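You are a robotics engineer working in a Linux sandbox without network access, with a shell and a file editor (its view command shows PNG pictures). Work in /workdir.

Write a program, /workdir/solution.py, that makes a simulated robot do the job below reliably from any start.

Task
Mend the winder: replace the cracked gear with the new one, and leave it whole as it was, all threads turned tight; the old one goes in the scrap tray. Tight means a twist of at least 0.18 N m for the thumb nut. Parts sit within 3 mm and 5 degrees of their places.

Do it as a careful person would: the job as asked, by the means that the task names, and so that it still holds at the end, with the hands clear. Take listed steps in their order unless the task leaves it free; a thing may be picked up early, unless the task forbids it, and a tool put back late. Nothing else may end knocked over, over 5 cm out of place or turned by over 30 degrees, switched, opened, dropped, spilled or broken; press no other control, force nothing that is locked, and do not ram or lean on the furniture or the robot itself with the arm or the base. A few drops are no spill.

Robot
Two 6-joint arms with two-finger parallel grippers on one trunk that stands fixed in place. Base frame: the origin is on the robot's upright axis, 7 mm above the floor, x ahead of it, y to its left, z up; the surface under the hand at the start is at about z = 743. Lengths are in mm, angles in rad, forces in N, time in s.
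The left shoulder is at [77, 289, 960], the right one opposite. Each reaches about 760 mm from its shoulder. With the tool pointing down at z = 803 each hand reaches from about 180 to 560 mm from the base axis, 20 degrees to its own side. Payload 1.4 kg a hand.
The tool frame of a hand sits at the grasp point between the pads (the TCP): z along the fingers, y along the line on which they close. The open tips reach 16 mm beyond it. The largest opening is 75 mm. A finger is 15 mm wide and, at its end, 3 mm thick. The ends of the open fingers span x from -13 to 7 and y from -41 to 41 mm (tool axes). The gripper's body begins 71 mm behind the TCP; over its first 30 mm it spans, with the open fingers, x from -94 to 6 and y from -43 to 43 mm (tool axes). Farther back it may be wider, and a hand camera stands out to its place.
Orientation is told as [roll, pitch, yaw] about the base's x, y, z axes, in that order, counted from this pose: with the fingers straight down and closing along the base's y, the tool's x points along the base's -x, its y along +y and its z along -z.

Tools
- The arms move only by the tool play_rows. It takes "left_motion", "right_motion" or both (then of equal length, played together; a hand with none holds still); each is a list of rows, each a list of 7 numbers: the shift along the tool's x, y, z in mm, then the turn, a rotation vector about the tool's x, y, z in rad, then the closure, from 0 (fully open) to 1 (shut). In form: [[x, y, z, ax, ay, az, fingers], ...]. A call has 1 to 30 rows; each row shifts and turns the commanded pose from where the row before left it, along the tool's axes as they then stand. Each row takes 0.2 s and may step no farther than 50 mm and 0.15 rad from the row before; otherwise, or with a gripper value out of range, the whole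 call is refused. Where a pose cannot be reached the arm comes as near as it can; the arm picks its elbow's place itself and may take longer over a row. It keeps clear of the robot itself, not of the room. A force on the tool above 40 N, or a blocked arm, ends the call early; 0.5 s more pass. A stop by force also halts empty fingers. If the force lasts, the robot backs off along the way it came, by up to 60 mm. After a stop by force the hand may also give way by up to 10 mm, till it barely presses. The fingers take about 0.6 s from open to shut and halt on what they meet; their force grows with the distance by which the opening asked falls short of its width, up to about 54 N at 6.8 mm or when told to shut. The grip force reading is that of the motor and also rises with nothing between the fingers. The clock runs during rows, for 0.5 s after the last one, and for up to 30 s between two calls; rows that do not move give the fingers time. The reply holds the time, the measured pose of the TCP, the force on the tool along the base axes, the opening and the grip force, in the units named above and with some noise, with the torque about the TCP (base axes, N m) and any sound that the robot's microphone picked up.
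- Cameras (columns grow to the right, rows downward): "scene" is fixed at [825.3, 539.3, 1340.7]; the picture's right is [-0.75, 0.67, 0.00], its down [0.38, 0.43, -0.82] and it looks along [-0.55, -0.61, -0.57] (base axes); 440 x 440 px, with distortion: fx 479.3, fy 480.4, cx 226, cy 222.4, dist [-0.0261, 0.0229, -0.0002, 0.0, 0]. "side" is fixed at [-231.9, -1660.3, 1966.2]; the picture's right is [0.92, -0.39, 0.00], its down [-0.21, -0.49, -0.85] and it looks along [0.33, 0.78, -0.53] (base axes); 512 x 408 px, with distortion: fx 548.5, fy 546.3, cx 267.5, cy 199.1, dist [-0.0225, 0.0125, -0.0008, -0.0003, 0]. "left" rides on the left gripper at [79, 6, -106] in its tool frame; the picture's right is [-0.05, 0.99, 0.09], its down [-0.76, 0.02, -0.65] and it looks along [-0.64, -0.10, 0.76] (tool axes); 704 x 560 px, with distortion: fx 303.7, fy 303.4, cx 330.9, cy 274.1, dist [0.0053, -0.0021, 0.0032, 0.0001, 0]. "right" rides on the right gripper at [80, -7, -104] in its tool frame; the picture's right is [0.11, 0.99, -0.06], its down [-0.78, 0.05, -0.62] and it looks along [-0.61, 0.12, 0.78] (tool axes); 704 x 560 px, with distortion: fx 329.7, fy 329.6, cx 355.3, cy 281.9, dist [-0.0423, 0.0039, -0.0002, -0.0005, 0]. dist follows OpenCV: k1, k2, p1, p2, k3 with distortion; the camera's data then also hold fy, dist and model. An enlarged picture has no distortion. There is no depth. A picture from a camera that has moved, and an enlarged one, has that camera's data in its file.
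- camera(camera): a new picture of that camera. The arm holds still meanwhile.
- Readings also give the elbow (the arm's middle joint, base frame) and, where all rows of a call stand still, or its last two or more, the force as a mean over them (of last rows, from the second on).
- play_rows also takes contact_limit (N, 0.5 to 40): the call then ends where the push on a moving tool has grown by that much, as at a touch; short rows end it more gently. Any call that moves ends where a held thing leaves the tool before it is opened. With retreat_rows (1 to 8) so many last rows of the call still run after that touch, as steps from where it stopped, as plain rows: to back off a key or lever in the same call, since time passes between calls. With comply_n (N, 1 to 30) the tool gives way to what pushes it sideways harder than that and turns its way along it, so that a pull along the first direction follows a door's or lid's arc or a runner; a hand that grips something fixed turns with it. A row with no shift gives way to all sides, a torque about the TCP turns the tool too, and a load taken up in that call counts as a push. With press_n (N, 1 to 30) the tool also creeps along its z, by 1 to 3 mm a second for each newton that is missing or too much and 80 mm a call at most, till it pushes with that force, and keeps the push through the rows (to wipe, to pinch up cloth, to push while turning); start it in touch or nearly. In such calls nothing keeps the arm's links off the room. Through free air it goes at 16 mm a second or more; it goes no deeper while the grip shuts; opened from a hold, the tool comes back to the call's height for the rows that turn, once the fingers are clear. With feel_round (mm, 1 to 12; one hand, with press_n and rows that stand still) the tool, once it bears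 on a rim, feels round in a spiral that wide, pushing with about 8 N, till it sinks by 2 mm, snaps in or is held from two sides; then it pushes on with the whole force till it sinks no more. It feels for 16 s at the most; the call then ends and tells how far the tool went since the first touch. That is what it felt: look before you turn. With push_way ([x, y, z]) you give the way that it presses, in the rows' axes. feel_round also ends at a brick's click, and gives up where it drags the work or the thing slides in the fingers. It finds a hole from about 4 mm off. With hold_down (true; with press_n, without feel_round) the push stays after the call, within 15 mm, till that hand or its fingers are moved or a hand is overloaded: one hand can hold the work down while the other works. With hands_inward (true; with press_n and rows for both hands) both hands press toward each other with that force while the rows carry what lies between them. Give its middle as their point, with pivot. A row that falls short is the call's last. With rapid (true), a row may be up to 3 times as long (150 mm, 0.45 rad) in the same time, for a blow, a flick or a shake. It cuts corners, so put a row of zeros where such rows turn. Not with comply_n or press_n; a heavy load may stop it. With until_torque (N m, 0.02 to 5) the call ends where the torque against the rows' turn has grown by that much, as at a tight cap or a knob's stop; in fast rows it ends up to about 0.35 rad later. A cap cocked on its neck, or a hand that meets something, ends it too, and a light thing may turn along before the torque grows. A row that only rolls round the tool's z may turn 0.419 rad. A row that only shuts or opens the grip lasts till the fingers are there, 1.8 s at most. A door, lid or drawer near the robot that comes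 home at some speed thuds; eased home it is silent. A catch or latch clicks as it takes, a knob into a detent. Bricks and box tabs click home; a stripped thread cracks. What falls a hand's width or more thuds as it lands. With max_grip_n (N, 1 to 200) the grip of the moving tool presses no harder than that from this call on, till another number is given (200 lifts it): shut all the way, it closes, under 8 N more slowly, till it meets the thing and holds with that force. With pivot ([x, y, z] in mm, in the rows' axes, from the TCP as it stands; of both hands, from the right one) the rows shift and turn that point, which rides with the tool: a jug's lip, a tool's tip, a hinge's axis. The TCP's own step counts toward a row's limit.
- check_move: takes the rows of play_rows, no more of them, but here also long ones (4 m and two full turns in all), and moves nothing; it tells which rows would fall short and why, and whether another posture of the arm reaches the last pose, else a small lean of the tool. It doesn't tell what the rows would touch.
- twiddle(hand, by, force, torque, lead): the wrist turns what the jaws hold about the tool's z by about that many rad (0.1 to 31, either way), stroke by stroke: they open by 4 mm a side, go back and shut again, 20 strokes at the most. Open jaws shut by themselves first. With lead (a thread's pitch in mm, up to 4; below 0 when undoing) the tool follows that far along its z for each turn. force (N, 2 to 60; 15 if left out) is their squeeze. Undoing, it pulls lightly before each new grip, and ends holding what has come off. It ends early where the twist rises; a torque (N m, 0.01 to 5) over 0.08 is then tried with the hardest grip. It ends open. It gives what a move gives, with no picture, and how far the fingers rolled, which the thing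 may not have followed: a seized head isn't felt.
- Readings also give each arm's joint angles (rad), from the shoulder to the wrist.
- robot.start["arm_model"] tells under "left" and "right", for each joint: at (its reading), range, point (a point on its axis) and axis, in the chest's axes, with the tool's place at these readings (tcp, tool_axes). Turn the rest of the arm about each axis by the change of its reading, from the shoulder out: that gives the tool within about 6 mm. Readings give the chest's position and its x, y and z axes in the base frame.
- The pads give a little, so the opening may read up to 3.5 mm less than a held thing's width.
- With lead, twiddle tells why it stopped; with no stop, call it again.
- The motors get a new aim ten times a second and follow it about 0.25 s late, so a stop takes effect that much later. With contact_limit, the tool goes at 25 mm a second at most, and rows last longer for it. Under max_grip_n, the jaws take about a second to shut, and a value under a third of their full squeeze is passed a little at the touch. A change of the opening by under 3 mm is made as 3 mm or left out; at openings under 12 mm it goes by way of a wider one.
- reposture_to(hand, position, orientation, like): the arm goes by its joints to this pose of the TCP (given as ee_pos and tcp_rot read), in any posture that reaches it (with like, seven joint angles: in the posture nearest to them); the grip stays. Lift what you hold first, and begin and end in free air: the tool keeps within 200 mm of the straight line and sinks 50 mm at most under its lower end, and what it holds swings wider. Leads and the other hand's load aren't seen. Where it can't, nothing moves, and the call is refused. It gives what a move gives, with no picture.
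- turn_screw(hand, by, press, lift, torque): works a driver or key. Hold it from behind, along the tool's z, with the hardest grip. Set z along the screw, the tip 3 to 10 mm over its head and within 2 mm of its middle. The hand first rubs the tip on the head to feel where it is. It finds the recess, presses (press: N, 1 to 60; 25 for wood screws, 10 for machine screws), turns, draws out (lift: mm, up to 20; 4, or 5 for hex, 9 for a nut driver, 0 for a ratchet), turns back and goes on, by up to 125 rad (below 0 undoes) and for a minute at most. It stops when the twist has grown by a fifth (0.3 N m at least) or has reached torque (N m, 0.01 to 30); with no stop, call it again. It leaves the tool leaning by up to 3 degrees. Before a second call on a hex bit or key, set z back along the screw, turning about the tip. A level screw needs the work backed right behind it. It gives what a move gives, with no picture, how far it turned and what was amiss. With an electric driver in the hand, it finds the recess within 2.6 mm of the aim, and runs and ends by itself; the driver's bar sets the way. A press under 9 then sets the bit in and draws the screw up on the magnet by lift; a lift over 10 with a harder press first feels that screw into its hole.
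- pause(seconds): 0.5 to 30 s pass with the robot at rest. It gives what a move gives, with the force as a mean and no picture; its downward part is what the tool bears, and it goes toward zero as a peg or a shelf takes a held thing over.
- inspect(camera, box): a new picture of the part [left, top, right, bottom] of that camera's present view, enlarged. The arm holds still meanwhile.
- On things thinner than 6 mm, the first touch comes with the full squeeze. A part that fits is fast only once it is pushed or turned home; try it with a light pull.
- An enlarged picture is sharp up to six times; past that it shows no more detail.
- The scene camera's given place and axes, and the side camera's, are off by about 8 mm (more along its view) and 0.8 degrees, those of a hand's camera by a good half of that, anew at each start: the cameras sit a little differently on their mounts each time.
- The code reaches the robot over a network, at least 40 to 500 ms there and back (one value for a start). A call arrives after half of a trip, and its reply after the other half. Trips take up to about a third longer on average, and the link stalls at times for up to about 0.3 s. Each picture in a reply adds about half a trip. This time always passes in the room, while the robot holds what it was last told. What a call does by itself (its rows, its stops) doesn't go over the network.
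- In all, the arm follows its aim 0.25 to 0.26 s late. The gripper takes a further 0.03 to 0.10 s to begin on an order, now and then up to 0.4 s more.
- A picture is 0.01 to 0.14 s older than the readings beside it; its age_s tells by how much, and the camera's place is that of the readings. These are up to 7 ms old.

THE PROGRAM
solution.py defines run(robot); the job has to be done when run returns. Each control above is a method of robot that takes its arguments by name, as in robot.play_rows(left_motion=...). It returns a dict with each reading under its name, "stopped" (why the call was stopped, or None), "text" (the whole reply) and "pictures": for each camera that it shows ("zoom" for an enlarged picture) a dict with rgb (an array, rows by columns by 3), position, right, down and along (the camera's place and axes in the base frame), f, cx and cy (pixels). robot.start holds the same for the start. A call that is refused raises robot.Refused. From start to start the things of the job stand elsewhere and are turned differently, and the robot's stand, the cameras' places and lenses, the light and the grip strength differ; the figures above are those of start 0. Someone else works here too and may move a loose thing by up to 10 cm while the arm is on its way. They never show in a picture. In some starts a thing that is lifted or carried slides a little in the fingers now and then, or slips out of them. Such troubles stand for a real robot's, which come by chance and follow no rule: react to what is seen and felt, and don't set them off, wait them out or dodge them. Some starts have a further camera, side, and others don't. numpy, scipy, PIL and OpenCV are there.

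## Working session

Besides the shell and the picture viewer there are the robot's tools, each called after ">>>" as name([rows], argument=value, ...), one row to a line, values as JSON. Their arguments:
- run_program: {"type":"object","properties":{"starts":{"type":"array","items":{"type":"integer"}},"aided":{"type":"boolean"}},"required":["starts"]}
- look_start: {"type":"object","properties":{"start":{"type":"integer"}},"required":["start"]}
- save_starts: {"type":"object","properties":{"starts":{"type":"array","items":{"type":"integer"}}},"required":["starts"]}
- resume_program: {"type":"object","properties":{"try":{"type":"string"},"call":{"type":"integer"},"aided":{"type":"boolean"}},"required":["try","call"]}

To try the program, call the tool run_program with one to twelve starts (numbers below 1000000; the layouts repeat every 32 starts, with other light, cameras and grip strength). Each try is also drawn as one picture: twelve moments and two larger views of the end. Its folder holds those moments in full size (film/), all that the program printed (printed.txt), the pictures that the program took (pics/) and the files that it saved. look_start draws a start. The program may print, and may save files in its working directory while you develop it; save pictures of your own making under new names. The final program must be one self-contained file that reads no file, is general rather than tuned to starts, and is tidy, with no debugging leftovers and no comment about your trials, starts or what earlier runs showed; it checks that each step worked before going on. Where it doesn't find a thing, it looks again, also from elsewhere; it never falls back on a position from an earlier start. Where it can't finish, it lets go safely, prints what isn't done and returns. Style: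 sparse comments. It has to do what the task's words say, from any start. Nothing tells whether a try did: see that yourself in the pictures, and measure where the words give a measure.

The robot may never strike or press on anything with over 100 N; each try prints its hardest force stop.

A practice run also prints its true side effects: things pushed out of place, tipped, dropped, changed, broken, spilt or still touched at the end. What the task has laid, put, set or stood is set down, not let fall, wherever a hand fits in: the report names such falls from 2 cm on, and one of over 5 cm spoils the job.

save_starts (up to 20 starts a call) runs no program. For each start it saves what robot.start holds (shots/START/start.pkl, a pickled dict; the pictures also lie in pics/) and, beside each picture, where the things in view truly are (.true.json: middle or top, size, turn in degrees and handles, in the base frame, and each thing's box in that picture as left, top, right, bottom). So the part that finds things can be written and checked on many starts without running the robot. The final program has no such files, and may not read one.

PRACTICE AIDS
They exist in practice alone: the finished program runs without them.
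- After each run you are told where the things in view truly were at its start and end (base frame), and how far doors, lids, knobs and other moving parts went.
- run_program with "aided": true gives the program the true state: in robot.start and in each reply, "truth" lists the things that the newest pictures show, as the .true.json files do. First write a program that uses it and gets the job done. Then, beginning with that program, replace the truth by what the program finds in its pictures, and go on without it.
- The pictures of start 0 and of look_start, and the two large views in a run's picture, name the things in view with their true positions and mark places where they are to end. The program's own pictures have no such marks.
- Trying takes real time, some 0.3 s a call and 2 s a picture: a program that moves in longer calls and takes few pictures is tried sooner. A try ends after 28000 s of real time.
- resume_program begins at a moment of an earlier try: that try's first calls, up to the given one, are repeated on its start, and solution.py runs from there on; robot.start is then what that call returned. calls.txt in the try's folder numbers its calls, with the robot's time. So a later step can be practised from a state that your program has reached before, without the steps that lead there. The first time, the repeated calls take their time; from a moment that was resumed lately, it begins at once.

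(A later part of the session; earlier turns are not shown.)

```bash
cd /workdir && cat src/job.py
```

```text
PITCH = 1.25
GRIP = 40
TIGHT = 0.18


class Job(Search):
    def watch(self, hand, thing):
        point = apply(thing.pose, (0, 0, min(thing.high[2] / 2, 25)))
        if self.look(hand, thing, point) or self.look(hand, thing, point, 2 * thing.radius + 30, 20):
            return
        if thing is hand.held:
            self.spot_in_hand(hand)
            raise Mishap(f"the {thing.name} slid in the fingers")
        raise Mishap(f"the {thing.name} isn't seen", None if thing.seated else thing)

    def reach_for(self, hand, thing, grasp, *onward):
        def hover():
            self.use(hand)
            hand.closure = 1 - thing.jaws.opening / 75
            self.travel(hand, thing.pose @ grasp, True)

        hover()
        self.take_stock(thing.middle, *onward)
        hover()
        self.travel(hand, thing.pose @ grasp)
        self.close_in(hand, thing, grasp)

    def close_in(self, hand, thing, grasp, slack=1.5):
        planned, learnt = thing.pose, (hand.friction, hand.bias)
        for k in range(6):
            self.watch(hand, thing)
            if np.linalg.norm(gap(thing.pose, planned)[:2]) > 9:
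                raise Mishap(f"the {thing.name} isn't quite where it was")
            miss = gap(hand.pose, thing.pose @ grasp)
            log("reach miss", miss * DEG)
            if max(np.linalg.norm(miss[:2]), abs(miss[2])) < slack + 0.15 * k * k:
                return
            hand.settle(thing.pose @ grasp, max(miss[2], 12), learn=True)
        hand.friction, hand.bias = learnt
        hand.balked.append(thing.pose @ grasp)
        raise Mishap(f"the fingers don't get round the {thing.name}")

    def grasp(self, hand, thing, force):
        if not -5 < hand.shut(force) - thing.jaws.width < 4:
            hand.open(thing.jaws.opening)
            hand.balked.append(hand.pose)
            raise Mishap(f"the fingers missed the {thing.name}")

    def take(self, hand, thing):
        hand.held, hand.grip, thing.seated = thing, inv(hand.pose) @ thing.pose, False

    def lift(self, hand, height):
        thing, start, goal = hand.held, hand.pose, at(z=height) @ hand.pose
        may_jam = thing is self.bridge and not thing.askew and thing.pose[2, 3] > self.table + 25
        for pull in (0, 4, 10, 18, 26):
            hand.glide(goal, 4, pull=pull)
            log("lift", pull, gap(goal, hand.pose) * DEG)
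            if may_jam and not (self.look(hand, thing) and tilt_of(thing.pose) < 0.11):
                break
            if gap(goal, hand.pose)[2] < 12:
                return
        hand.glide(start, 4)
        hand.balked.append(start)
        self.release(hand)
        raise Mishap(f"the {thing.name} doesn't come free")

    def pick(self, thing, plan):
        thing.jaws = plan.jaws
        self.reach_for(plan.hand, thing, plan.grasp, plan.goal[:3, 3])
        self.grasp(plan.hand, thing, GRIP)
        self.take(plan.hand, thing)
        self.lift(plan.hand, 18 + thing.depth * (thing.bottom(thing.pose) > self.table + 15))
        self.watch(plan.hand, thing)
        if thing is self.new and not thing.fallen:
            self.square_up(plan.hand, thing)
            self.take(plan.hand, thing)

    def release(self, hand):
        thing, hand.held = hand.held, None
        hand.relax()
        hand.open(thing.jaws.opening)

    def set_down(self, hand, goal):
        thing = hand.held
        self.travel(hand, goal @ inv(hand.grip))
        self.watch(hand, thing)
        bare, self.bare = self.bare, self.bare & (Terrain([thing], 0, 4).grid == 0)
        for push in (5, 9):
            hand.settle(at(z=1) @ goal @ inv(hand.grip), gap(thing.pose, goal)[2], push=push)
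            log("set down", gap(thing.pose, goal) * DEG)
            self.watch(hand, thing)
            if gap(thing.pose, goal)[2] < push - 1:
                break
        else:
            raise Mishap(f"something is in the way of the {thing.name}")
        self.bare = bare
        self.release(hand)
        thing.pose = at(*thing.pose[:2, 3], thing.bottom(thing.pose), yaw_of(thing.pose))
        thing.askew = thing.fallen = False
        if tilt_of(goal) > thing.steady:
            thing.pose, thing.askew, thing.fallen = goal, True, True
        self.travel(hand, hand.pose)
        self.watch(hand, thing)
        if thing is self.cone and not thing.fallen:
            self.square_up(hand, thing)

    def scrap(self, hand, goal):
        was = self.tray.pose
        self.travel(hand, at(z=90) @ goal @ inv(hand.grip))
        if not self.look(hand, self.tray, reach=20):
            self.find(self.tray)
        shift = gap(self.tray.pose, was)[:3]
        if np.linalg.norm(shift) > 30:
            raise Mishap("the scrap tray has been moved")
        self.set_down(hand, at(*shift) @ goal)

    def seat_near(self, thing, T):
        if thing is self.nut:
            return at(*(self.base.pose @ thing.seat)[:3, 3], yaw_of(T))
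        return min(self.seats(thing), key=lambda seat: abs(yaw_of(inv(seat) @ T)))

    def line_up(self, hand, goal, height):
        """Comes down to this height over the seat until the held part arrives true. Returns the tool's aim."""
        thing, free = hand.held, height > hand.held.depth
        for k in range(6 if free else 3):
            target = at(z=height) @ self.seat_near(thing, goal)
            hand.settle(target @ inv(hand.grip), 12 if free else 3, learn=free)
            self.watch(hand, thing)
            target = at(z=height) @ self.seat_near(thing, goal)
            miss = gap(thing.pose, target)
            log("line up", miss * DEG, (hand.friction * 1e3).round(), (hand.bias * 1e3).round())
            if np.linalg.norm(miss * (1, 1, 0.2, 20, 20, max(thing.high[0], 20) * bool(thing.period))) < 0.8 + 0.1 * k:
                break
        return target @ inv(hand.grip)

    def started(self, hand, goal):
        thing = hand.held
        hand.loosen(thing.middle, 0.3, 0.002)
        self.watch(hand, thing)
        miss = gap(thing.pose, self.seat_near(thing, goal))
        log("START ON", thing.name, miss * DEG, hand.reading("ft_force"))
        sunk, aside = (0.3, 1.6) if thing is self.nut else (3, 2)
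        return miss[2] < thing.depth - sunk and np.linalg.norm(miss[:2]) < aside

    def start_on(self, hand, goal):
        """Gets the held part started on its shaft, feeling round for it if it lands beside."""
        thing = hand.held
        for _ in range(3):
            self.travel(hand, self.seat_near(thing, goal) @ inv(hand.grip))
            self.watch(hand, thing)
            aim = self.line_up(hand, goal, thing.depth + 3)
            hand.settle(aim, 12, min(14, thing.depth + 2))
            if self.started(hand, goal):
                return
            hand.feel_round(at(z=-4) @ aim, 9, 3)
            if self.started(hand, goal):
                return
        raise Mishap(f"the {thing.name} doesn't go on")

    def push_home(self, hand, goal):
        thing = hand.held
        for push, turn in ((0, 0), (2, 0.04), (2, -0.04), (4, 0.1), (4, -0.1), (15, 0)):
            seat = self.seat_near(thing, goal)
            if turn:
                turn *= 0.2 if thing is self.bridge else 1
                hand.feel_round(seat @ at(z=gap(thing.pose, seat)[2] - 2, yaw=turn) @ inv(hand.grip), 7, push)
            hand.glide(seat @ at(z=-5, yaw=turn) @ inv(hand.grip), 3, pull=-push)
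            hand.loosen(thing.middle, 0.3 + push / 4, 0.002 + push / 400)
            self.watch(hand, thing)
            log("push home", push, turn, gap(thing.pose, seat) * DEG, hand.reading("ft_force"))
            if gap(thing.pose, seat)[2] < 1.5:
                return
        self.lift(hand, thing.depth + 18 - gap(thing.pose, seat)[2])
        raise Mishap(f"the {thing.name} doesn't go home")

    def turn(self, hand, thing, angle, pace=0.13, pitch=PITCH, **how):
        """Takes the hand round a part's shaft, along the thread. Tells whether it went all the way."""
        start, axis = hand.pose, apply(self.base.pose, thing.seat[:3, 3])
        step = np.array([0, 0, pitch / (2 * np.pi), 0, 0, 1])
        done = hand.follow([nudge(start, a * step, axis) for a in np.linspace(0, angle, int(abs(angle) / pace) + 2)[1:]], **how)
        log("turn", round(angle, 2), done, gap(hand.pose, start)[:3], round(yaw_of(hand.pose @ inv(start)), 3), hand.reading("ft_torque"), hand.reading("ft_force"))
        hand.loosen(axis, 0.3, 0.003)
        return done

    def reset_gears(self, hand):
        """Turns the gears back, by the cone, to how they stood; a little beyond it takes up the square's play."""
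        back = wrap(yaw_of(inv(self.cone.pose) @ self.base.pose), np.pi / 2)
        if abs(back) > 0.04:
            for angle in (back + 0.04 * np.sign(back), -0.04 * np.sign(back)):
                self.turn(hand, self.cone, angle, 0.02, 0)
                self.watch(hand, self.cone)

    def fit(self, hand, goal):
        thing = hand.held
        self.start_on(hand, goal)
        if thing is self.new:
            self.line_up(hand, goal, 13)
        self.push_home(hand, goal)
        if thing is self.cone:
            self.reset_gears(hand)
        self.release(hand)
        self.travel(hand, hand.pose)
        thing.pose, thing.askew = self.seat_near(thing, goal), False
        seen = self.look(hand, thing) or self.look(hand, thing, radius=2 * thing.radius + 30)
        seat = self.seat_near(thing, goal)
        miss = gap(thing.pose, seat)
        log("FITTED", thing.name, miss * DEG)
        if not seen or miss[2] > 2.2 or np.linalg.norm(miss[:3]) > 4:
            thing.askew = True
            raise Mishap(f"the {thing.name} doesn't sit right", None if seen else thing)
        thing.pose, thing.seated = at(*seat[:3, 3], yaw_of(thing.pose)), True

    def move(self, thing, plan):
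        if plan.hand.held is not thing:
            self.pick(thing, plan)
        self.set_down(plan.hand, plan.goal)

    def parking(self, thing):
        """A plan to stand the thing on the table; what is held already may be let go at a slight tilt."""
        tilts = [(0, 0), *circle(0.25, n=8)] if self.holder(thing) else [(0, 0)]
        return next((p for tilt in tilts for p in self.spots(thing, stance=pose(rot([*tilt, 0])))), None)

    def park(self, thing):
        for _ in range(5):
            plan = self.parking(thing)
            if plan:
                return self.move(thing, plan)
            self.make_room(thing, [])
        raise Trouble(f"there is no room for the {thing.name}")

    def set_upright(self, thing):
        """Tips a fallen part up as far as the hand can, or else lays it so that it can."""
        for _ in range(4):
            tilt, R = tilt_of(thing.pose), thing.pose[:3, :3]
            rests = [*np.arange(0, min(tilt, thing.steady), 0.18), min(tilt, 1.95)]
            turns = [pose(rot(unit(np.cross(R[:, 2], (0, 0, 1))) * (tilt - rest)) @ R) for rest in rests]
            plans = [p for T in turns for p in islice(self.spots(thing, stance=T), 1)]
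            plan = min(plans, key=lambda p: p.cost + 8 * tilt_of(p.goal), default=None)
            log("upright", tilt, plan and (tilt_of(plan.goal), tilt_of(plan.grasp @ pose(DOWN))))
            if plan:
                self.move(thing, plan)
            else:
                self.make_room(thing, [])
            if not thing.fallen:
                return
        raise Trouble(f"the {thing.name} can't be stood up")

    def make_room(self, thing, goals):
        """Looks for more bare table, or else stands elsewhere the part that is most in the way of this one."""
        def ways(other):
            with self.without(other):
                return bool(self.in_one_go(thing, goals)), bool(self.parking(thing)), len(self.holds(thing))

        area = self.bare.sum()
        if not any(hand.held for hand in self.hands):
            self.look_round()
        if self.bare.sum() > area + 1000:
            return
        other = thing if self.holder(thing) else max([thing, *filter(self.stands, self.parts)], key=ways)
        plan = self.parking(other)
        if not plan:
            raise Trouble(f"there is no room to move the {thing.name}")
        self.move(other, plan)

    def bring(self, thing, goals, put):
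        """Takes the thing to one of the goals, by way of the table if no one grasp serves."""
        for _ in range(8):
            plan, last = self.next_leg(thing, goals)
            if not plan:
                self.make_room(thing, goals)
            elif not last:
                self.move(thing, plan)
            elif plan.hand.held is thing:
                return put(plan.hand, plan.goal)
            else:
                self.pick(thing, plan)
        raise Trouble(f"the {thing.name} doesn't get within reach of its place")

    def fetch_new(self):
        """Brings the new gear nearer if the arm needs so long a lane to it that the parts would find no room."""
        if min(np.linalg.norm((self.new.middle - hand.chain.foot)[:2]) for hand in self.hands) > 615:
            for plan in islice(self.spots(self.new, self.base.middle), 1):
                self.move(self.new, plan)

    def take_off(self, thing):
        if thing is self.nut and thing.seated:
            self.unscrew()
        if not self.stands(thing):
            self.park(thing)

    def scrap_old(self):
        if not self.scrapped():
            self.bring(self.old, self.tray_spots(), self.scrap)
        if not self.scrapped():
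            raise Mishap("the cracked gear isn't in the tray")

    def refit(self, thing, hub=None):
        if hub:
            if self.holder(thing):
                self.park(thing)
            hand = next(self.lookouts(hub.middle))
            self.look(hand, self.base, hub.middle, 90)
            self.square_up(hand, hub)
        self.bring(thing, self.seats(thing), self.fit)

    def nut_height(self):
        return gap(self.nut.pose, self.base.pose @ self.nut.seat)[2]

    def wind_back(self, hand, grasp, end):
        """Opens and goes back round the nut for a new stroke."""
        hand.open(46)
        if hand.adrift:
            hand.regain_aim()
        here = inv(self.nut.pose) @ hand.pose @ inv(grasp)
        if np.linalg.norm(here[:2, 3]) < 15 and here[2, 3] > -3:
            self.turn(hand, self.nut, end - yaw_of(here), 0.14, 0, pull=0.5)
        else:
            self.travel(hand, self.nut.pose @ at(yaw=end) @ grasp)
        self.close_in(hand, self.nut, at(yaw=end) @ grasp, 2.2)

    def comes_off(self, hand):
        """Tries the held thumb nut with a light pull."""
        start, height = hand.pose, self.nut_height()
        hand.glide(at(z=13) @ start, 4)
        self.watch(hand, self.nut)
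        log("pull", gap(hand.pose, start) * DEG, height, self.nut_height())
        off = self.nut_height() > height + 3
        hand.glide(at(z=26 * off) @ start, 4)
        return off

    def unscrew(self):
        nut = self.nut
        hand, grasp, low, high = self.stroke()
        log("stroke", hand.side, low, high, tilt_of(grasp @ pose(DOWN)))
        rise = PITCH * (high - low) / (2 * np.pi)
        self.reach_for(hand, nut, at(yaw=low) @ grasp)
        for risen in np.arange(rise, 14, rise):
            self.grasp(hand, nut, GRIP)
            self.turn(hand, nut, high - low)
            nut.pose = on_stud = nut.pose @ at(z=rise)
            if max(risen, self.nut_height()) > 6.5:
                self.take(hand, nut)
                try:
                    nut.seated = not self.comes_off(hand)
                except Mishap:
                    nut.seated = self.nut_height() < 11
                if not nut.seated:
                    return self.watch(hand, nut)
                hand.held, nut.pose = None, on_stud
            self.wind_back(hand, grasp, low)
        raise Trouble("the thumb nut doesn't come off")

    def start_nut(self, hand, _):
        nut = self.nut
        _, grasp, low, high = self.stroke()
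        hand.grip = inv(grasp)
        self.start_on(hand, self.base.pose @ nut.seat @ at(yaw=high))
        self.turn(hand, nut, low - high, pull=-2)
        try:
            if (not self.started(hand, nut.pose) or self.nut_height() > 7.3) and self.comes_off(hand):
                raise Mishap("the thumb nut doesn't take the thread")
        finally:
            if hand.held and self.nut_height() < 12:
                self.release(hand)

    def twist(self, hand, steps, press=0.0, limit=np.inf):
        """Turns the hand on round the stud in small steps, up to a limit of the twist. Returns the twist."""
        start, axis, twists = hand.pose, self.nut.pose[:3, 3], [0.0]
        while len(twists) <= steps and np.mean(twists[-3:]) < limit:
            goal = nudge(start, np.r_[0, 0, 0, 0, 0, -0.015 * len(twists)], axis)
            hand.play([hand.joints(goal) + hand.lead(0, -press)] * 3)
            twists.append(hand.reading("ft_torque")[2])
        log("TWIST", np.array(twists), round(yaw_of(hand.pose @ inv(start)), 3), gap(hand.pose, start)[:3], hand.reading("ft_force"))
        return np.mean(twists[-3:])

    def tighten(self, hand):
        """Tells whether the twist, less that of the empty hand, got well past the mark. The press keeps the winder still."""
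        idle = max(self.twist(hand, 8), 0.05)
        self.grasp(hand, self.nut, 200)
        twist = self.twist(hand, 30, 10, idle + 1.9 * TIGHT) - idle
        hand.relax()
        hand.loosen(self.nut.middle, 1, 0.03)
        return twist > 1.4 * TIGHT

    def screw_on(self):
        nut = self.nut
        if self.holder(nut) or np.linalg.norm(gap(nut.pose, self.base.pose @ nut.seat)[:2]) > 5:
            self.bring(nut, self.seats(nut), self.start_nut)
        nut.pose, nut.seated, nut.askew = self.base.pose @ nut.seat @ at(z=self.nut_height()), True, False
        hand, grasp, low, high = self.stroke()
        self.reach_for(hand, nut, at(yaw=high) @ grasp)
        for _ in range(int(70 / (high - low)) + 3):
            self.grasp(hand, nut, 10)
            snug = not self.turn(hand, nut, low - high, pull=-1, until_torque=0.1)
            self.wind_back(hand, grasp, np.clip(0.3, low + 0.3, high) if snug else high)
            log("NUT HEIGHT", self.nut_height())
            if snug:
                tight = self.nut_height() < 2.5 and self.tighten(hand)
                self.wind_back(hand, grasp, high)
                if tight:
                    return
        raise Trouble("the thumb nut doesn't come tight")

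    def check_all(self):
        self.take_stock(self.tray.middle)
        self.scrap_old()
        for thing in (self.nut, self.bridge, self.crank, self.cone):
            eyes = chain((h for h in self.hands if self.in_sight(h, thing)), self.lookouts(self.base.middle))
            if not any(self.look(hand, thing) for hand in eyes):
                raise Trouble(f"the {thing.name} isn't seen in its place")

    def clear_hands(self):
        for hand in self.hands:
            if hand.held:
                self.park(hand.held)
            elif hand.closure == 1:
                hand.relax()
                hand.open(hand.reading("width") + 20)
        for hand in self.hands:
            self.rest(hand)

    def let_go(self):
        """Lowers what a hand still holds until it rests on something, and opens."""
        for hand in self.hands:
            if hand.held:
                hand.glide(at(z=self.table - 5 - hand.held.pose[2, 3]) @ hand.pose, contact_limit=12)
                self.release(hand)
                hand.glide(at(z=90) @ hand.pose)

    def persist(self, step, *things):
        for tries_left in range(6, -1, -1):
            try:
                for thing in self.things:
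                    if thing.lost:
                        self.find(thing)
                for thing in self.parts:
                    if thing.fallen and not (thing is self.old and self.scrapped()):
                        self.set_upright(thing)
                return step(*things)
            except (Mishap, self.robot.Refused) as mishap:
                log("MISHAP", mishap)
                if not tries_left:
                    raise Trouble(mishap) from mishap

    def steps(self):
        return [("find the winder", self.survey),
                ("fetch the new gear", self.fetch_new),
                ("take off the cone", self.take_off, self.cone),
                ("take off the crank", self.take_off, self.crank),
                ("take off the thumb nut", self.take_off, self.nut),
                ("take off the bridge", self.take_off, self.bridge),
                ("put the cracked gear in the scrap tray", self.scrap_old),
                ("fit the new gear", self.refit, self.new),
                ("put back the bridge", self.refit, self.bridge),
                ("screw on the thumb nut", self.screw_on),
                ("put back the crank", self.refit, self.crank, self.wheel),
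                ("put back the cone", self.refit, self.cone, self.new),
                ("check the work", self.check_all),
                ("take the hands clear", self.clear_hands)]


def run(robot):
    job = Job(robot)
    steps = job.steps()
    for k, (_, *step) in enumerate(steps):
        try:
            job.persist(*step)
        except Exception as trouble:
            print(f"Stopped because {trouble}. Not done: {', '.join(name for name, *_ in steps[k:-1])}.")
            for way_out in (job.clear_hands, job.let_go):
                with suppress(Exception):
                    way_out()
            return
    print("The winder is mended and the cracked gear lies in the scrap tray.")
```

```bash
cd /workdir && cat src/plan.py src/things.py src/shapes.py
```

```text
SIGHT_LINES = np.concatenate([np.linspace((80, 0, -105), (20, y, -20), 30) for y in (-12, 0, 12)])
Plan = namedtuple("Plan", "cost hand grasp jaws goal")
Stroke = namedtuple("Stroke", "hand grasp low high")


def grasp_on(handle, yaw, lean):
    G = tool((0, 0, 0), yaw, lean)
    pad, tips = apply(G, (-min(8 * abs(lean), 2.5), 0, 11)), apply(G, [(-7.2, 0, 16), (5.1, 0, 16)])
    return at(handle.x - pad[0], handle.y - pad[1], handle.z - tips[:, 2].min()) @ G


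def edge_grasps(bar, spare):
    """Grasps on a bar that has rolled: by its sides, by two opposite edges, or by its faces."""
    for k, handle in enumerate(bar.handles):
        for roll in (*np.arange(-3, 4) / 4, np.pi / 2, -np.pi / 2):
            rise, width = bar.high[1] * abs(np.sin(roll)), (bar.high - bar.low)[1:] @ np.abs(rot([roll, 0, 0])[1, 1:])
            edges = Handle(0, 0, -max(3, 1 + rise) if abs(roll) < 1 else 8, width)
            for yaw in (0, np.pi):
                for lean in np.arange(-2, 4) * 0.25:
                    G = pose(rot([roll, 0, 0]), bar.centre + (handle.x, 0, 0)) @ grasp_on(edges, yaw, lean)
                    if (tilt := tilt_of(bar.pose @ G @ pose(DOWN))) < 0.9:
                        yield k / 2 + tilt ** 2 + np.sin(2 * roll) ** 2, G, edges.jaws(spare)


def grasps_on(thing, cramped):
    """All grasps, each with its cost and the jaws' widths. The awkward ones serve only to get out of a tight place."""
    spare = 12 if cramped else 24
    if thing.askew and not thing.neck:
        return edge_grasps(thing, spare)
    if thing.fallen:
        x, y, _ = thing.pose[:3, 2]
        grasps = [inv(thing.pose) @ tool(apply(thing.pose, thing.neck[:3]), np.arctan2(y, x) + flip, lean) @ at(z=-10)
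                  for flip in (0, np.pi) for lean in np.arange(-4, 6) * 0.15]
        return [(tilt_of(G @ pose(DOWN)) + 2 * abs(roll), nudge(G, np.r_[[0] * 5, roll], np.r_[thing.neck[:3]]), thing.neck.jaws(spare))
                for G in grasps for roll in (0, -0.35, 0.35)[:1 + 2 * cramped]]
    yaws = np.arange(24) * np.pi / 12 if thing.neck else (0, np.pi)
    leans = [*np.arange(-5, 6) * 0.15, 0.82, 0.88] if cramped else np.arange(-1, 6) * 0.15
    return [(k + 2 * (lean - 0.25) ** 2, grasp_on(handle, yaw, lean), handle.jaws(spare))
            for k, handle in enumerate(thing.handles if cramped else thing.handles[:1 if thing.neck else 3])
            for yaw in yaws for lean in leans]


def room_for(opening):
    return np.r_[hand_points(opening), SIGHT_LINES]


def strain(hand, T, rise, least=0.08):
    """How awkward a tool pose is for the arm; infinite if it can't rise that far from there."""
    cost = 0.0
    for z in (rise, 0):
        q = hand.joints(at(z=z) @ T, 1)
        room = hand.chain.room(q)
        if room < least:
            return np.inf
        cost += 0.015 / room + 0.06 * q[5] ** 2 + 0.15 * q[4] ** 2
    ahead = clearance(hand.chain.forward(q))
    balks = sum(np.linalg.norm(gap(T, B) / ([28] * 3 + [0.29] * 3)) < 1 for B in hand.balked)
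    return cost + 2 / ahead + balks if ahead > 80 * least else np.inf


def rough_plans(thing, choices, sites):
    """Batches of plans for those sites that seem within reach, ever sparser as they get worse."""
    pairs, found = [pair for pair in product(choices, sites) if len(pair[1][1])], [np.zeros((0, 5))]
    for k, ((own, hand, grasp, *_), (T, places, cost)) in enumerate(pairs):
        offset = hand.joints(thing.pose @ grasp, 1) - hand.chain.solve(thing.pose @ grasp)
        low, high = (hand.chain.solve(at(z=z) @ T @ grasp, places) + offset for z in (0, 60))
        x, y, _ = (places + apply(T @ grasp, hand.chain.wrist) - hand.chain.foot).T
        fits = (hand.chain.room(np.array([low, high])).min(0) > 0.05) & (places[:, 0] + clearance(T @ grasp) > -15)
        # A part that stays lying has to lie across the arm, where the wrist can tip it.
        fits &= (tilt_of(T) <= thing.steady) | (np.abs(x * T[0, 2] + y * T[1, 2]) < 0.2 * np.hypot(x, y))
        cost = cost + own + 0.06 * low[:, 5] ** 2 + (np.hypot(x, y) / 500 - 0.66) ** 2
        found.append(np.column_stack([cost, np.full(len(cost), k), places])[fits])
    found = np.concatenate(found)
    ranks = np.unique(np.geomspace(100, 100 + len(found), 3000).round().astype(int))[:-1] - 100
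    for batch in np.array_split(found[np.argsort(found[:, 0])[ranks]], 20):
        picks = [(cost, *pairs[int(k)], place) for cost, k, *place in batch]
        yield [choice._replace(cost=cost, goal=at(*place) @ site[0]) for cost, choice, site, place in picks]


class Planner(Sight):
    """Chooses hands, grasps, places and ways."""

    def __init__(self, robot):
        super().__init__(robot)
        self.overviews, self.sheets, self.top, self.bare = [], [], None, None

    def options(self, thing, T, choices=None, cramped=False):
        """The ways to hold the thing at this pose, the easiest first."""
        if choices is None:
            own = Terrain([thing], -np.inf, 2)
            choices = [Plan(cost, hand, G, jaws, T) for cost, G, jaws in grasps_on(thing, cramped)
                       if own.depth(apply(thing.pose @ G, hand_points(jaws.opening))) < 0 for hand in self.hands]
        # Held far from its middle, the bridge cants and jams on the shafts.
        if thing is self.bridge and T[2, 3] > self.table + 25:
            choices = [p for p in choices if abs(p.grasp[0, 3]) < 45]
        held = bool(self.holder(thing))
        others = Terrain(self.known(thing), self.table, 2 if cramped else 6)
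        rise = 20 if cramped else max(thing.high[2] - thing.handles[0].z, thing.depth) + 15
        sunk = max(3 * thing.askew, self.table - thing.bottom(T)) + 3 * held
        found = []
        for cost, hand, grasp, jaws, _ in choices:
            cost += strain(hand, T @ grasp, rise, 0.04 if held or cramped else 0.08)
            if cost < np.inf and others.depth(apply(T @ grasp, room_for(jaws.opening))) < 1 + sunk:
                found.append(Plan(cost, hand, grasp, jaws, T))
        return sorted(found, key=lambda p: p.cost)

    def holds(self, thing, cramped=False):
        hand = self.holder(thing)
        return [Plan(0, hand, inv(hand.grip), thing.jaws, thing.pose)] if hand else self.options(thing, thing.pose, None, cramped)

    def direct(self, thing, goals, choices, cramped=False):
        return min((p for goal in goals for p in self.options(thing, goal, choices, cramped)), key=lambda p: p.cost, default=None)

    def in_one_go(self, thing, goals):
        return self.direct(thing, goals, self.holds(thing)) or self.direct(thing, goals, self.holds(thing, True), True)

    def next_leg(self, thing, goals):
        """A plan to one of the goals, or else to a place on the table from which there is one; and which of the two."""
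        stops = self.spots(thing, (thing.pose[:3, 3] + goals[0][:3, 3]) / 2)
        for cramped, stops in zip((False, True), tee(stops)):
            if plan := self.direct(thing, goals, self.holds(thing, cramped), cramped):
                return plan, True
            for stop in stops:
                if self.direct(thing, goals, self.options(thing, stop.goal, None, cramped), cramped):
                    return stop, False
        return None, False

    def tray_spots(self):
        """Poses for a gear in the tray: in its middle, unless that is too far from the arm or too near to the body."""
        way = min(((hand.chain.foot - self.tray.middle)[:2] for hand in self.hands), key=np.linalg.norm)
        shift = unit(way) * max(0, np.linalg.norm(way) - 600) + (max(0, TRUNK + 90 - self.tray.middle[0]), 0)
        x, y = np.clip(shift @ self.tray.pose[:2, :2], (-27, -13), (27, 13))
        return [self.tray.pose @ at(x, y, TRAY_FLOOR, k * np.pi / 4) for k in range(8)]

    def seats(self, thing):
        """The poses in which the thing fits the winder as its gears now stand."""
        wheel, gear = (yaw_of(inv(self.base.pose) @ t.pose) * t.seated for t in (self.wheel, self.new))
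        spin = {self.new: wrap(-wheel * 40 / 14, np.pi / 7), self.crank: wrap(wheel, np.pi / 2), self.cone: wrap(gear, np.pi / 2)}
        turns = np.arange(0, 2 * np.pi - 0.01, thing.period or np.pi / 3)
        return [self.base.pose @ thing.seat @ at(yaw=turn + spin.get(thing, 0)) for turn in turns]

    def span(self, hand, grasp, terrain):
        """The widest turn that the hand can make on the thumb nut with this grasp."""
        seat, turns, P = self.base.pose @ self.nut.seat, np.arange(-16, 17) * 0.1, hand_points(46)
        x, y, _ = -apply(inv(seat), hand.chain.foot)
        grasp = at(yaw=np.arctan2(y, x) - yaw_of(grasp @ pose(DOWN))) @ grasp
        poses = [seat @ at(yaw=turn) @ grasp for turn in turns]
        free = [strain(hand, T, 38) < np.inf and terrain.depth(apply(T, P)) < 0 for T in poses]
        runs = list(accumulate(free, lambda run, ok: (run + 1) * ok))
        last = int(np.argmax(runs))
        return Stroke(hand, grasp, turns[last] - 0.1 * (runs[last] - 1), turns[last])

    def stroke(self):
        terrain = Terrain(self.known(self.nut), self.table, 4)
        held = [(hand, inv(hand.grip)) for hand in self.hands if hand.held is self.nut]
        grasps = held or [(hand, grasp_on(self.nut.handles[0], 0, 0.1 * k)) for hand in self.hands for k in range(7)]
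        best = max((self.span(*g, terrain) for g in grasps), key=lambda s: s.high - s.low - 1.2 * tilt_of(s.grasp @ pose(DOWN)))
        if best.high - best.low < (0 if held else 0.3):
            raise Trouble("no hand can turn the thumb nut")
        return best

    def lane(self, thing):
        """The tool poses at which a part is going to be taken up and put in its place."""
        goals = self.tray_spots() if thing is self.old else self.seats(thing)
        if plan := self.in_one_go(thing, goals):
            return [plan.goal @ plan.grasp, thing.pose @ plan.grasp]
        return [T @ plan.grasp for T in (thing.pose, goals[0]) for plan in self.options(thing, T, None, True)[:1]]

    def reserved(self, thing):
        """Points that the hands and the bridge will need once this thing is out of the way."""
        with self.without(thing, *[t for t in self.parts if t.seated]):
            _, grasp, low, high = self.stroke()
            tools = [self.base.pose @ self.nut.seat @ at(yaw=turn) @ grasp for turn in np.arange(low, high, 0.2)]
            tools += [T for other in self.parts if other is not thing for T in self.lane(other)]
        P = [apply(T, room_for(60)) for T in tools]
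        if self.bridge.seated and self.old.seated and thing is not self.bridge:
            with self.without(thing, *[t for t in self.parts if t.seated]):
                for plan in islice(self.spots(self.bridge), 1):
                    P += [apply(plan.goal @ plan.grasp, hand_points(60)), apply(plan.goal, self.bridge.points)]
        return np.concatenate(P)

    def spots(self, thing, near=None, stance=np.eye(4)):
        """Plans to put the thing on the table in this stance, the better ones first."""
        stance, needed = at(z=-thing.bottom(stance)) @ stance, self.reserved(thing)
        for cramped, margin in ((False, 6), (True, 6), (True, 2)):
            choices = [p for p in self.holds(thing, cramped)
                       if apply(stance @ p.grasp, hand_points(p.jaws.opening))[:, 2].min() > -4]
            terrain = Terrain(self.known(thing), self.table - 4, 2 * margin - 1)
            sites = self.sites(thing, thing.middle if near is None else near, stance, margin, needed)
            for batch in rough_plans(thing, choices[::len(choices) // 40 + 1], list(sites)) if choices else ():
                plans = [p._replace(cost=p.cost + strain(p.hand, p.goal @ p.grasp, 60)) for p in batch
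                         if terrain.depth(apply(p.goal @ p.grasp, room_for(p.jaws.opening))) < 0]
                yield from sorted([p for p in plans if p.cost < np.inf], key=lambda p: p.cost)[:1]

    def sites(self, thing, near, stance, margin, needed):
        """For each turn of the thing, the places where it fits and their costs. At need the bridge may overhang."""
        overhang = ~self.top & (Terrain.points(0)[..., 0] > TRUNK + 25) & (thing.large and margin < 6)
        bare = overhang | self.bare & (Terrain(self.known(thing), self.table, 0).grid < self.table + 1)
        spare = np.ones_like(bare)
        spare[tuple(Terrain.cells(needed[needed[:, 2] < self.table + thing.high[2] + 10]).T[::-1])] = False
        bare, spare, inland = (2 * cv2.distanceTransform(m.astype(np.uint8), cv2.DIST_L2, 3).clip(0, 500)
                               for m in (bare, spare, self.top))
        places = apply(self.base.pose, [(x, y, 0) for x in range(-400, 401, 12) for y in range(-220, 130, 6)])
        inland = inland[tuple(Terrain.cells(places).T[::-1])]
        remote = np.linalg.norm((places - near)[:, :2], axis=1) / 500
        remote += np.maximum(TRUNK + 165 - places[:, 0], 90 - inland).clip(0) / 200
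        for T in (at(yaw=yaw_of(self.base.pose) + k * np.pi / 24) @ stance for k in range(48)):
            u, v = np.moveaxis(Terrain.cells(places[:, None, :2] + thinned(apply(T, thing.points)[:, :2], 8)), 2, 0)
            room, clear = bare[v, u].min(1), spare[v, u].min(1)
            swing = abs(yaw_of(T @ inv(thing.pose))) * thing.large
            cost = remote + swing / 4 + 7 / (room + 2) + 5 / (clear + 3) + 2 * (clear < 13)
            fits = (room > margin) & (inland > 25 * thing.large)
            yield T, places[fits], cost[fits]

    def travel(self, hand, goal, high=False):
        """Takes the hand and its load over all that is in the way, to just above the goal."""
        terrain = Terrain(self.known(hand.held), self.table + (90 if high and not hand.held else 10), 16)
        P = np.r_[hand_points(round(float(hand.reading("width")))), hand_points(round(75 * (1 - hand.closure))), hand_points(0)]
        if hand.held:
            P = np.r_[P, apply(hand.grip, hand.held.points)]

        def lifted(T):
            for _ in range(20):
                T = at(x=max(0, -clearance(hand.chain.forward(hand.joints(T, 1))))) @ T
                T = at(z=max(0, terrain.depth(apply(T, P)) + 12)) @ T
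                q = hand.joints(T, 2)
                if hand.chain.room(q) > 0.04:
                    return T
                T = nudge(T, np.r_[0, 0, 0, rot([0, 0, q[0]]) @ (0, -0.05, 0)])
            raise Trouble(f"the {hand.side} arm can't reach far enough")

        start, end = lifted(hand.pose), lifted(goal)
        if gap(start, hand.pose)[2] > 10 or hand.adrift:
            hand.glide(start, 8, learn=not hand.adrift)
        if hand.adrift:
            hand.regain_aim()
        a, b = hand.joints(start), hand.joints(end)
        if np.abs(b - a).max() < 0.01:
            return
        n = int(np.max(np.abs(b - a) / (0.055, 0.06, 0.08, 0.1, 0.1, 0.11))) + 2
        across = [hand.model(q, hand.errors) for q in np.linspace(a, b, n + 1)]
        tops = maximum_filter1d([T[2, 3] + terrain.depth(apply(T, P)) + 17 for T in across], 3)
        across = [lifted(at(z=max(0, z - T[2, 3])) @ T) for z, T in zip(tops, across)]
        if not hand.follow(line(hand.pose, across[0], 12) + across + line(across[-1], end, 12)):
            hand.balked.append(goal)
            raise Mishap(f"the {hand.side} arm was stopped on its way")

    def rest(self, hand):
        side = np.sign(hand.chain.foot[1])
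        goal = tool((255, 380 * side, self.table + 200), 0.35 * side, 0.1)
        if np.linalg.norm(gap(goal, hand.pose)[:3]) > 40:
            self.travel(hand, goal, True)

    def use(self, hand):
        for other in self.hands:
            if other is not hand:
                self.rest(other)


Jaws = namedtuple("Jaws", "width opening")


class Handle(namedtuple("Handle", "x y z width")):
    def jaws(self, spare=24):
        return Jaws(self.width, self.width + spare)


class Thing:
    """A thing on the bench. Seat: its place on the winder; period: the turn after which it looks the same.
    Askew: it may lie anyhow, on anything; fallen: it is off its foot."""

    def __init__(self, name, shape, seat=None, period=2 * np.pi):
        self.name, self.shape, self.seat, self.period = name, shape, seat, period
        self.pose, self.seated = None, seat is not None
        self.lost = self.askew = self.fallen = False
        self.low, self.high = np.min([s.low for s in shape], 0), np.max([s.high for s in shape], 0)
        self.centre, self.radius = (self.low + self.high) / 2, np.linalg.norm(self.high - self.low) / 2
        self.points, self.large = surface(shape, 6), self.radius > 70

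    @property
    def middle(self):
        return apply(self.pose, self.centre)

    def bottom(self, T):
        return apply(T, self.points)[:, 2].min()


class Part(Thing):
    """Depth: how far it is lifted to come free. Upright, it is held with the fingertips at its first handle,
    or at another in a tight place; fallen, by its neck. From a tilt under steady it rights itself."""

    def __init__(self, name, shape, seat, period, depth, weight, handles, neck=None, steady=0.4):
        super().__init__(name, shape, seat, period)
        self.depth, self.weight, self.steady = depth, weight, steady
        self.handles, self.neck = [Handle(*h) for h in handles], neck and Handle(*neck)
        self.jaws = self.handles[0].jaws()


def surface(shape, spacing):
    """Points along all edges of a shape."""
    ends = np.concatenate([s.edges[:, :2] for s in shape])
    return thinned(np.concatenate([np.linspace(a, b, int(np.linalg.norm(b - a) / spacing) + 2) for a, b in ends]), spacing / 2)


def thinned(P, spacing):
    return P[np.unique(np.round(P / spacing), axis=0, return_index=True)[1]]


@lru_cache(None)
def hand_points(opening):
    body = [prism(rect(x, x + 26, -y, y), -130, -56) for x in range(-96, 0, 26) for y in (25, 50, 72)]
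    camera = [prism(rect(8, 104, -y, y), -135, -88) for y in (10, 28)]
    wrist = [lathe((r, -135), x=-44) for r in (60, 105)]
    return np.r_[surface(finger_shape(opening)[:2], 3), surface(body + camera + wrist, 8)]


class Terrain:
    """Heights of the things on the table, each grown sideways by a margin."""

    def __init__(self, things, table, margin):
        self.grid = np.full((900, 500), table, np.float32)
        blocks = [apply(t.pose, s.edges[:, 0]) for t in things for s in t.shape if len(s.faces)]
        for P in sorted(blocks, key=lambda P: P[:, 2].max()):
            cv2.fillConvexPoly(self.grid, cv2.convexHull(self.cells(P)), float(P[:, 2].max()))
        size = 2 * round(margin / 2) + 1
        self.grid = cv2.dilate(self.grid, cv2.getStructuringElement(cv2.MORPH_ELLIPSE, (size, size)))

    @staticmethod
    def cells(P):
        return np.clip(np.round((P[..., :2] + (0, 900)) / 2), 0, (499, 899)).astype(np.int32)

    @staticmethod
    def points(z):
        y, x = np.mgrid[-900:900:2, 0:1000:2]
        return np.dstack([x, y, np.full(x.shape, z)])

    def depth(self, P):
        """How far the points have to rise to be clear."""
        u, v = self.cells(P).T
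        return float(np.max(self.grid[v, u] - P[:, 2]))


WHEEL_X, GEAR_X, STUD_X, PIN_X = -27.0, 55.0, -102.0, 104.0
TRAY_FLOOR = 4.0
SMALL_FLANK = [(17.2, 2.6), (21.0, 2.0), (23.7, 0.8)]


def drive_hub():
    return [lathe((10.5, 10), (10.5, 21.8)), Solid((square(6.9), 21.8), (square(6.9), 31.7), (square(5.95), 33)),
            lathe((4.25, 33))]


def base_shape():
    plate = Solid((rounded(120, 68, 15.5), 3), (rounded(120, 68, 15.5), 16), (rounded(118, 66, 13.5), 18))
    pillars = [lathe((8.5, 18), (8.5, 33), x=x) for x in (STUD_X, PIN_X)]
    washers = [lathe((8, 18), (8, 20), x=GEAR_X)]
    axles = [lathe((3.9, 20), (3.9, 50.5), (2.9, 52), x=x) for x in (WHEEL_X, GEAR_X)]
    pin = lathe((4.6, 33), (4.6, 41.5), (3.3, 44.6), x=PIN_X)
    stud = lathe((3.95, 33), (3.95, 47.5), (2.8, 49.7), x=STUD_X)
    guide = [lathe((1.4, 18), (1.4, 78), x=106, y=54), lathe((7, 78), (7, 91), x=106, y=54, drawn=False)]
    return [plate, *pillars, *washers, *axles, pin, stud, *guide]


def wheel_shape():
    return [prism(toothed(40, [(56.3, 2.65), (60.0, 2.08), (62.8, 0.9)]), 0, 10), *drive_hub()]


def gear_shape():
    return [prism(toothed(14, SMALL_FLANK, 0.5), 0, 10), *drive_hub()]


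def bridge_shape():
    holes = [lathe((r, 8), x=x) for x, r in ((WHEEL_X, 11.2), (GEAR_X, 11.2), (STUD_X, 4.6), (PIN_X, 5.3))]
    face = rect(-116, 116, -19, 19)
    # Its sides mirror what lies beside them, so only the top is looked for.
    return [Solid((face, 8)), *holes, prism(face, 0, 8, drawn=False), Solid((rect(-110, 110, 0, 0.1), 4), drawn=False)]


def cone_shape():
    slit = prism(rect(-16, 16, -0.8, 0.8), 87.8, 88.4, tone=-1, creased=False)
    return [lathe((28.1, 0), (28.1, 4)), lathe((22, 4), (17.6, 84), (16.1, 87.2)), slit]


def crank_shape():
    return [lathe((15, 0), (15, 12), (14, 13), tone=-1), prism(rect(-7, 7, -41.7, 29), 3.5, 11.7, tone=-1),
            lathe((12, 4), (12, 17), (9, 20), y=29, tone=-1), Solid((square(7.35), 13)),
            lathe((6, 12), (8, 19.7), (8, 36), (5.5, 40), y=-34)]


def nut_shape():
    return [lathe((9, 0), (9, 8.5), tone=-1), lathe((14, 8.5), (14, 18.5), (13.2, 20), tone=-1, creased=False),
            lathe((13.2, 20)), lathe((4.35, 20))]


def tray_shape():
    rim = prism(rounded(64.5, 49.5, 10), 27, 27.2, tone=-1, creased=False)
    rim.faces = rim.faces[:0]
    walls = [rect(-63, -61, -44, 44), rect(61, 63, -44, 44), rect(-59, 59, -48, -46), rect(-59, 59, 46, 48)]
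    return [rim, prism(rounded(62, 47, 9), 0, TRAY_FLOOR - 1, drawn=False), *[prism(w, 0, 26, drawn=False) for w in walls]]


def finger_shape(opening):
    levels = [(-61, -89, 3.7, 29.3), (-36, -55, 2.2, 17.7), (-11.6, -30.8, 0.75, 7.8), (16, -7.2, 0.1, 2.95)]
    fingers = [Solid(*[(rect(back, 5.1, *sorted(s * (opening / 2 + np.array([inner, outer])))), z)
                       for z, back, inner, outer in levels], tone=-1, creased=False) for s in (1, -1)]
    return [*fingers, prism(rect(-120, 8, -90, 90), -100, -54, drawn=False)]


def leaflet_shape():
    card = Solid((rect(-210, 210, 0, 0.1), 0), (rect(-210, 210, 135, 135.1), 265), tone=1)
    card.faces = card.faces[:0]
    return [card, *[prism(rect(-215, 215, y - 6, 193), 0, 1.95 * y, drawn=False) for y in range(3, 136, 6)]]


def winder_sketch():
    return [prism(rounded(120, 68, 15.5, 3), 3, 17), lathe((60, 29), (60, 30), x=WHEEL_X),
            prism(rect(-116, 116, -19, 19), 33, 41), lathe((22, 46), (17.5, 128), x=GEAR_X),
            lathe((13.2, 46), (13.2, 61), x=STUD_X)]
```

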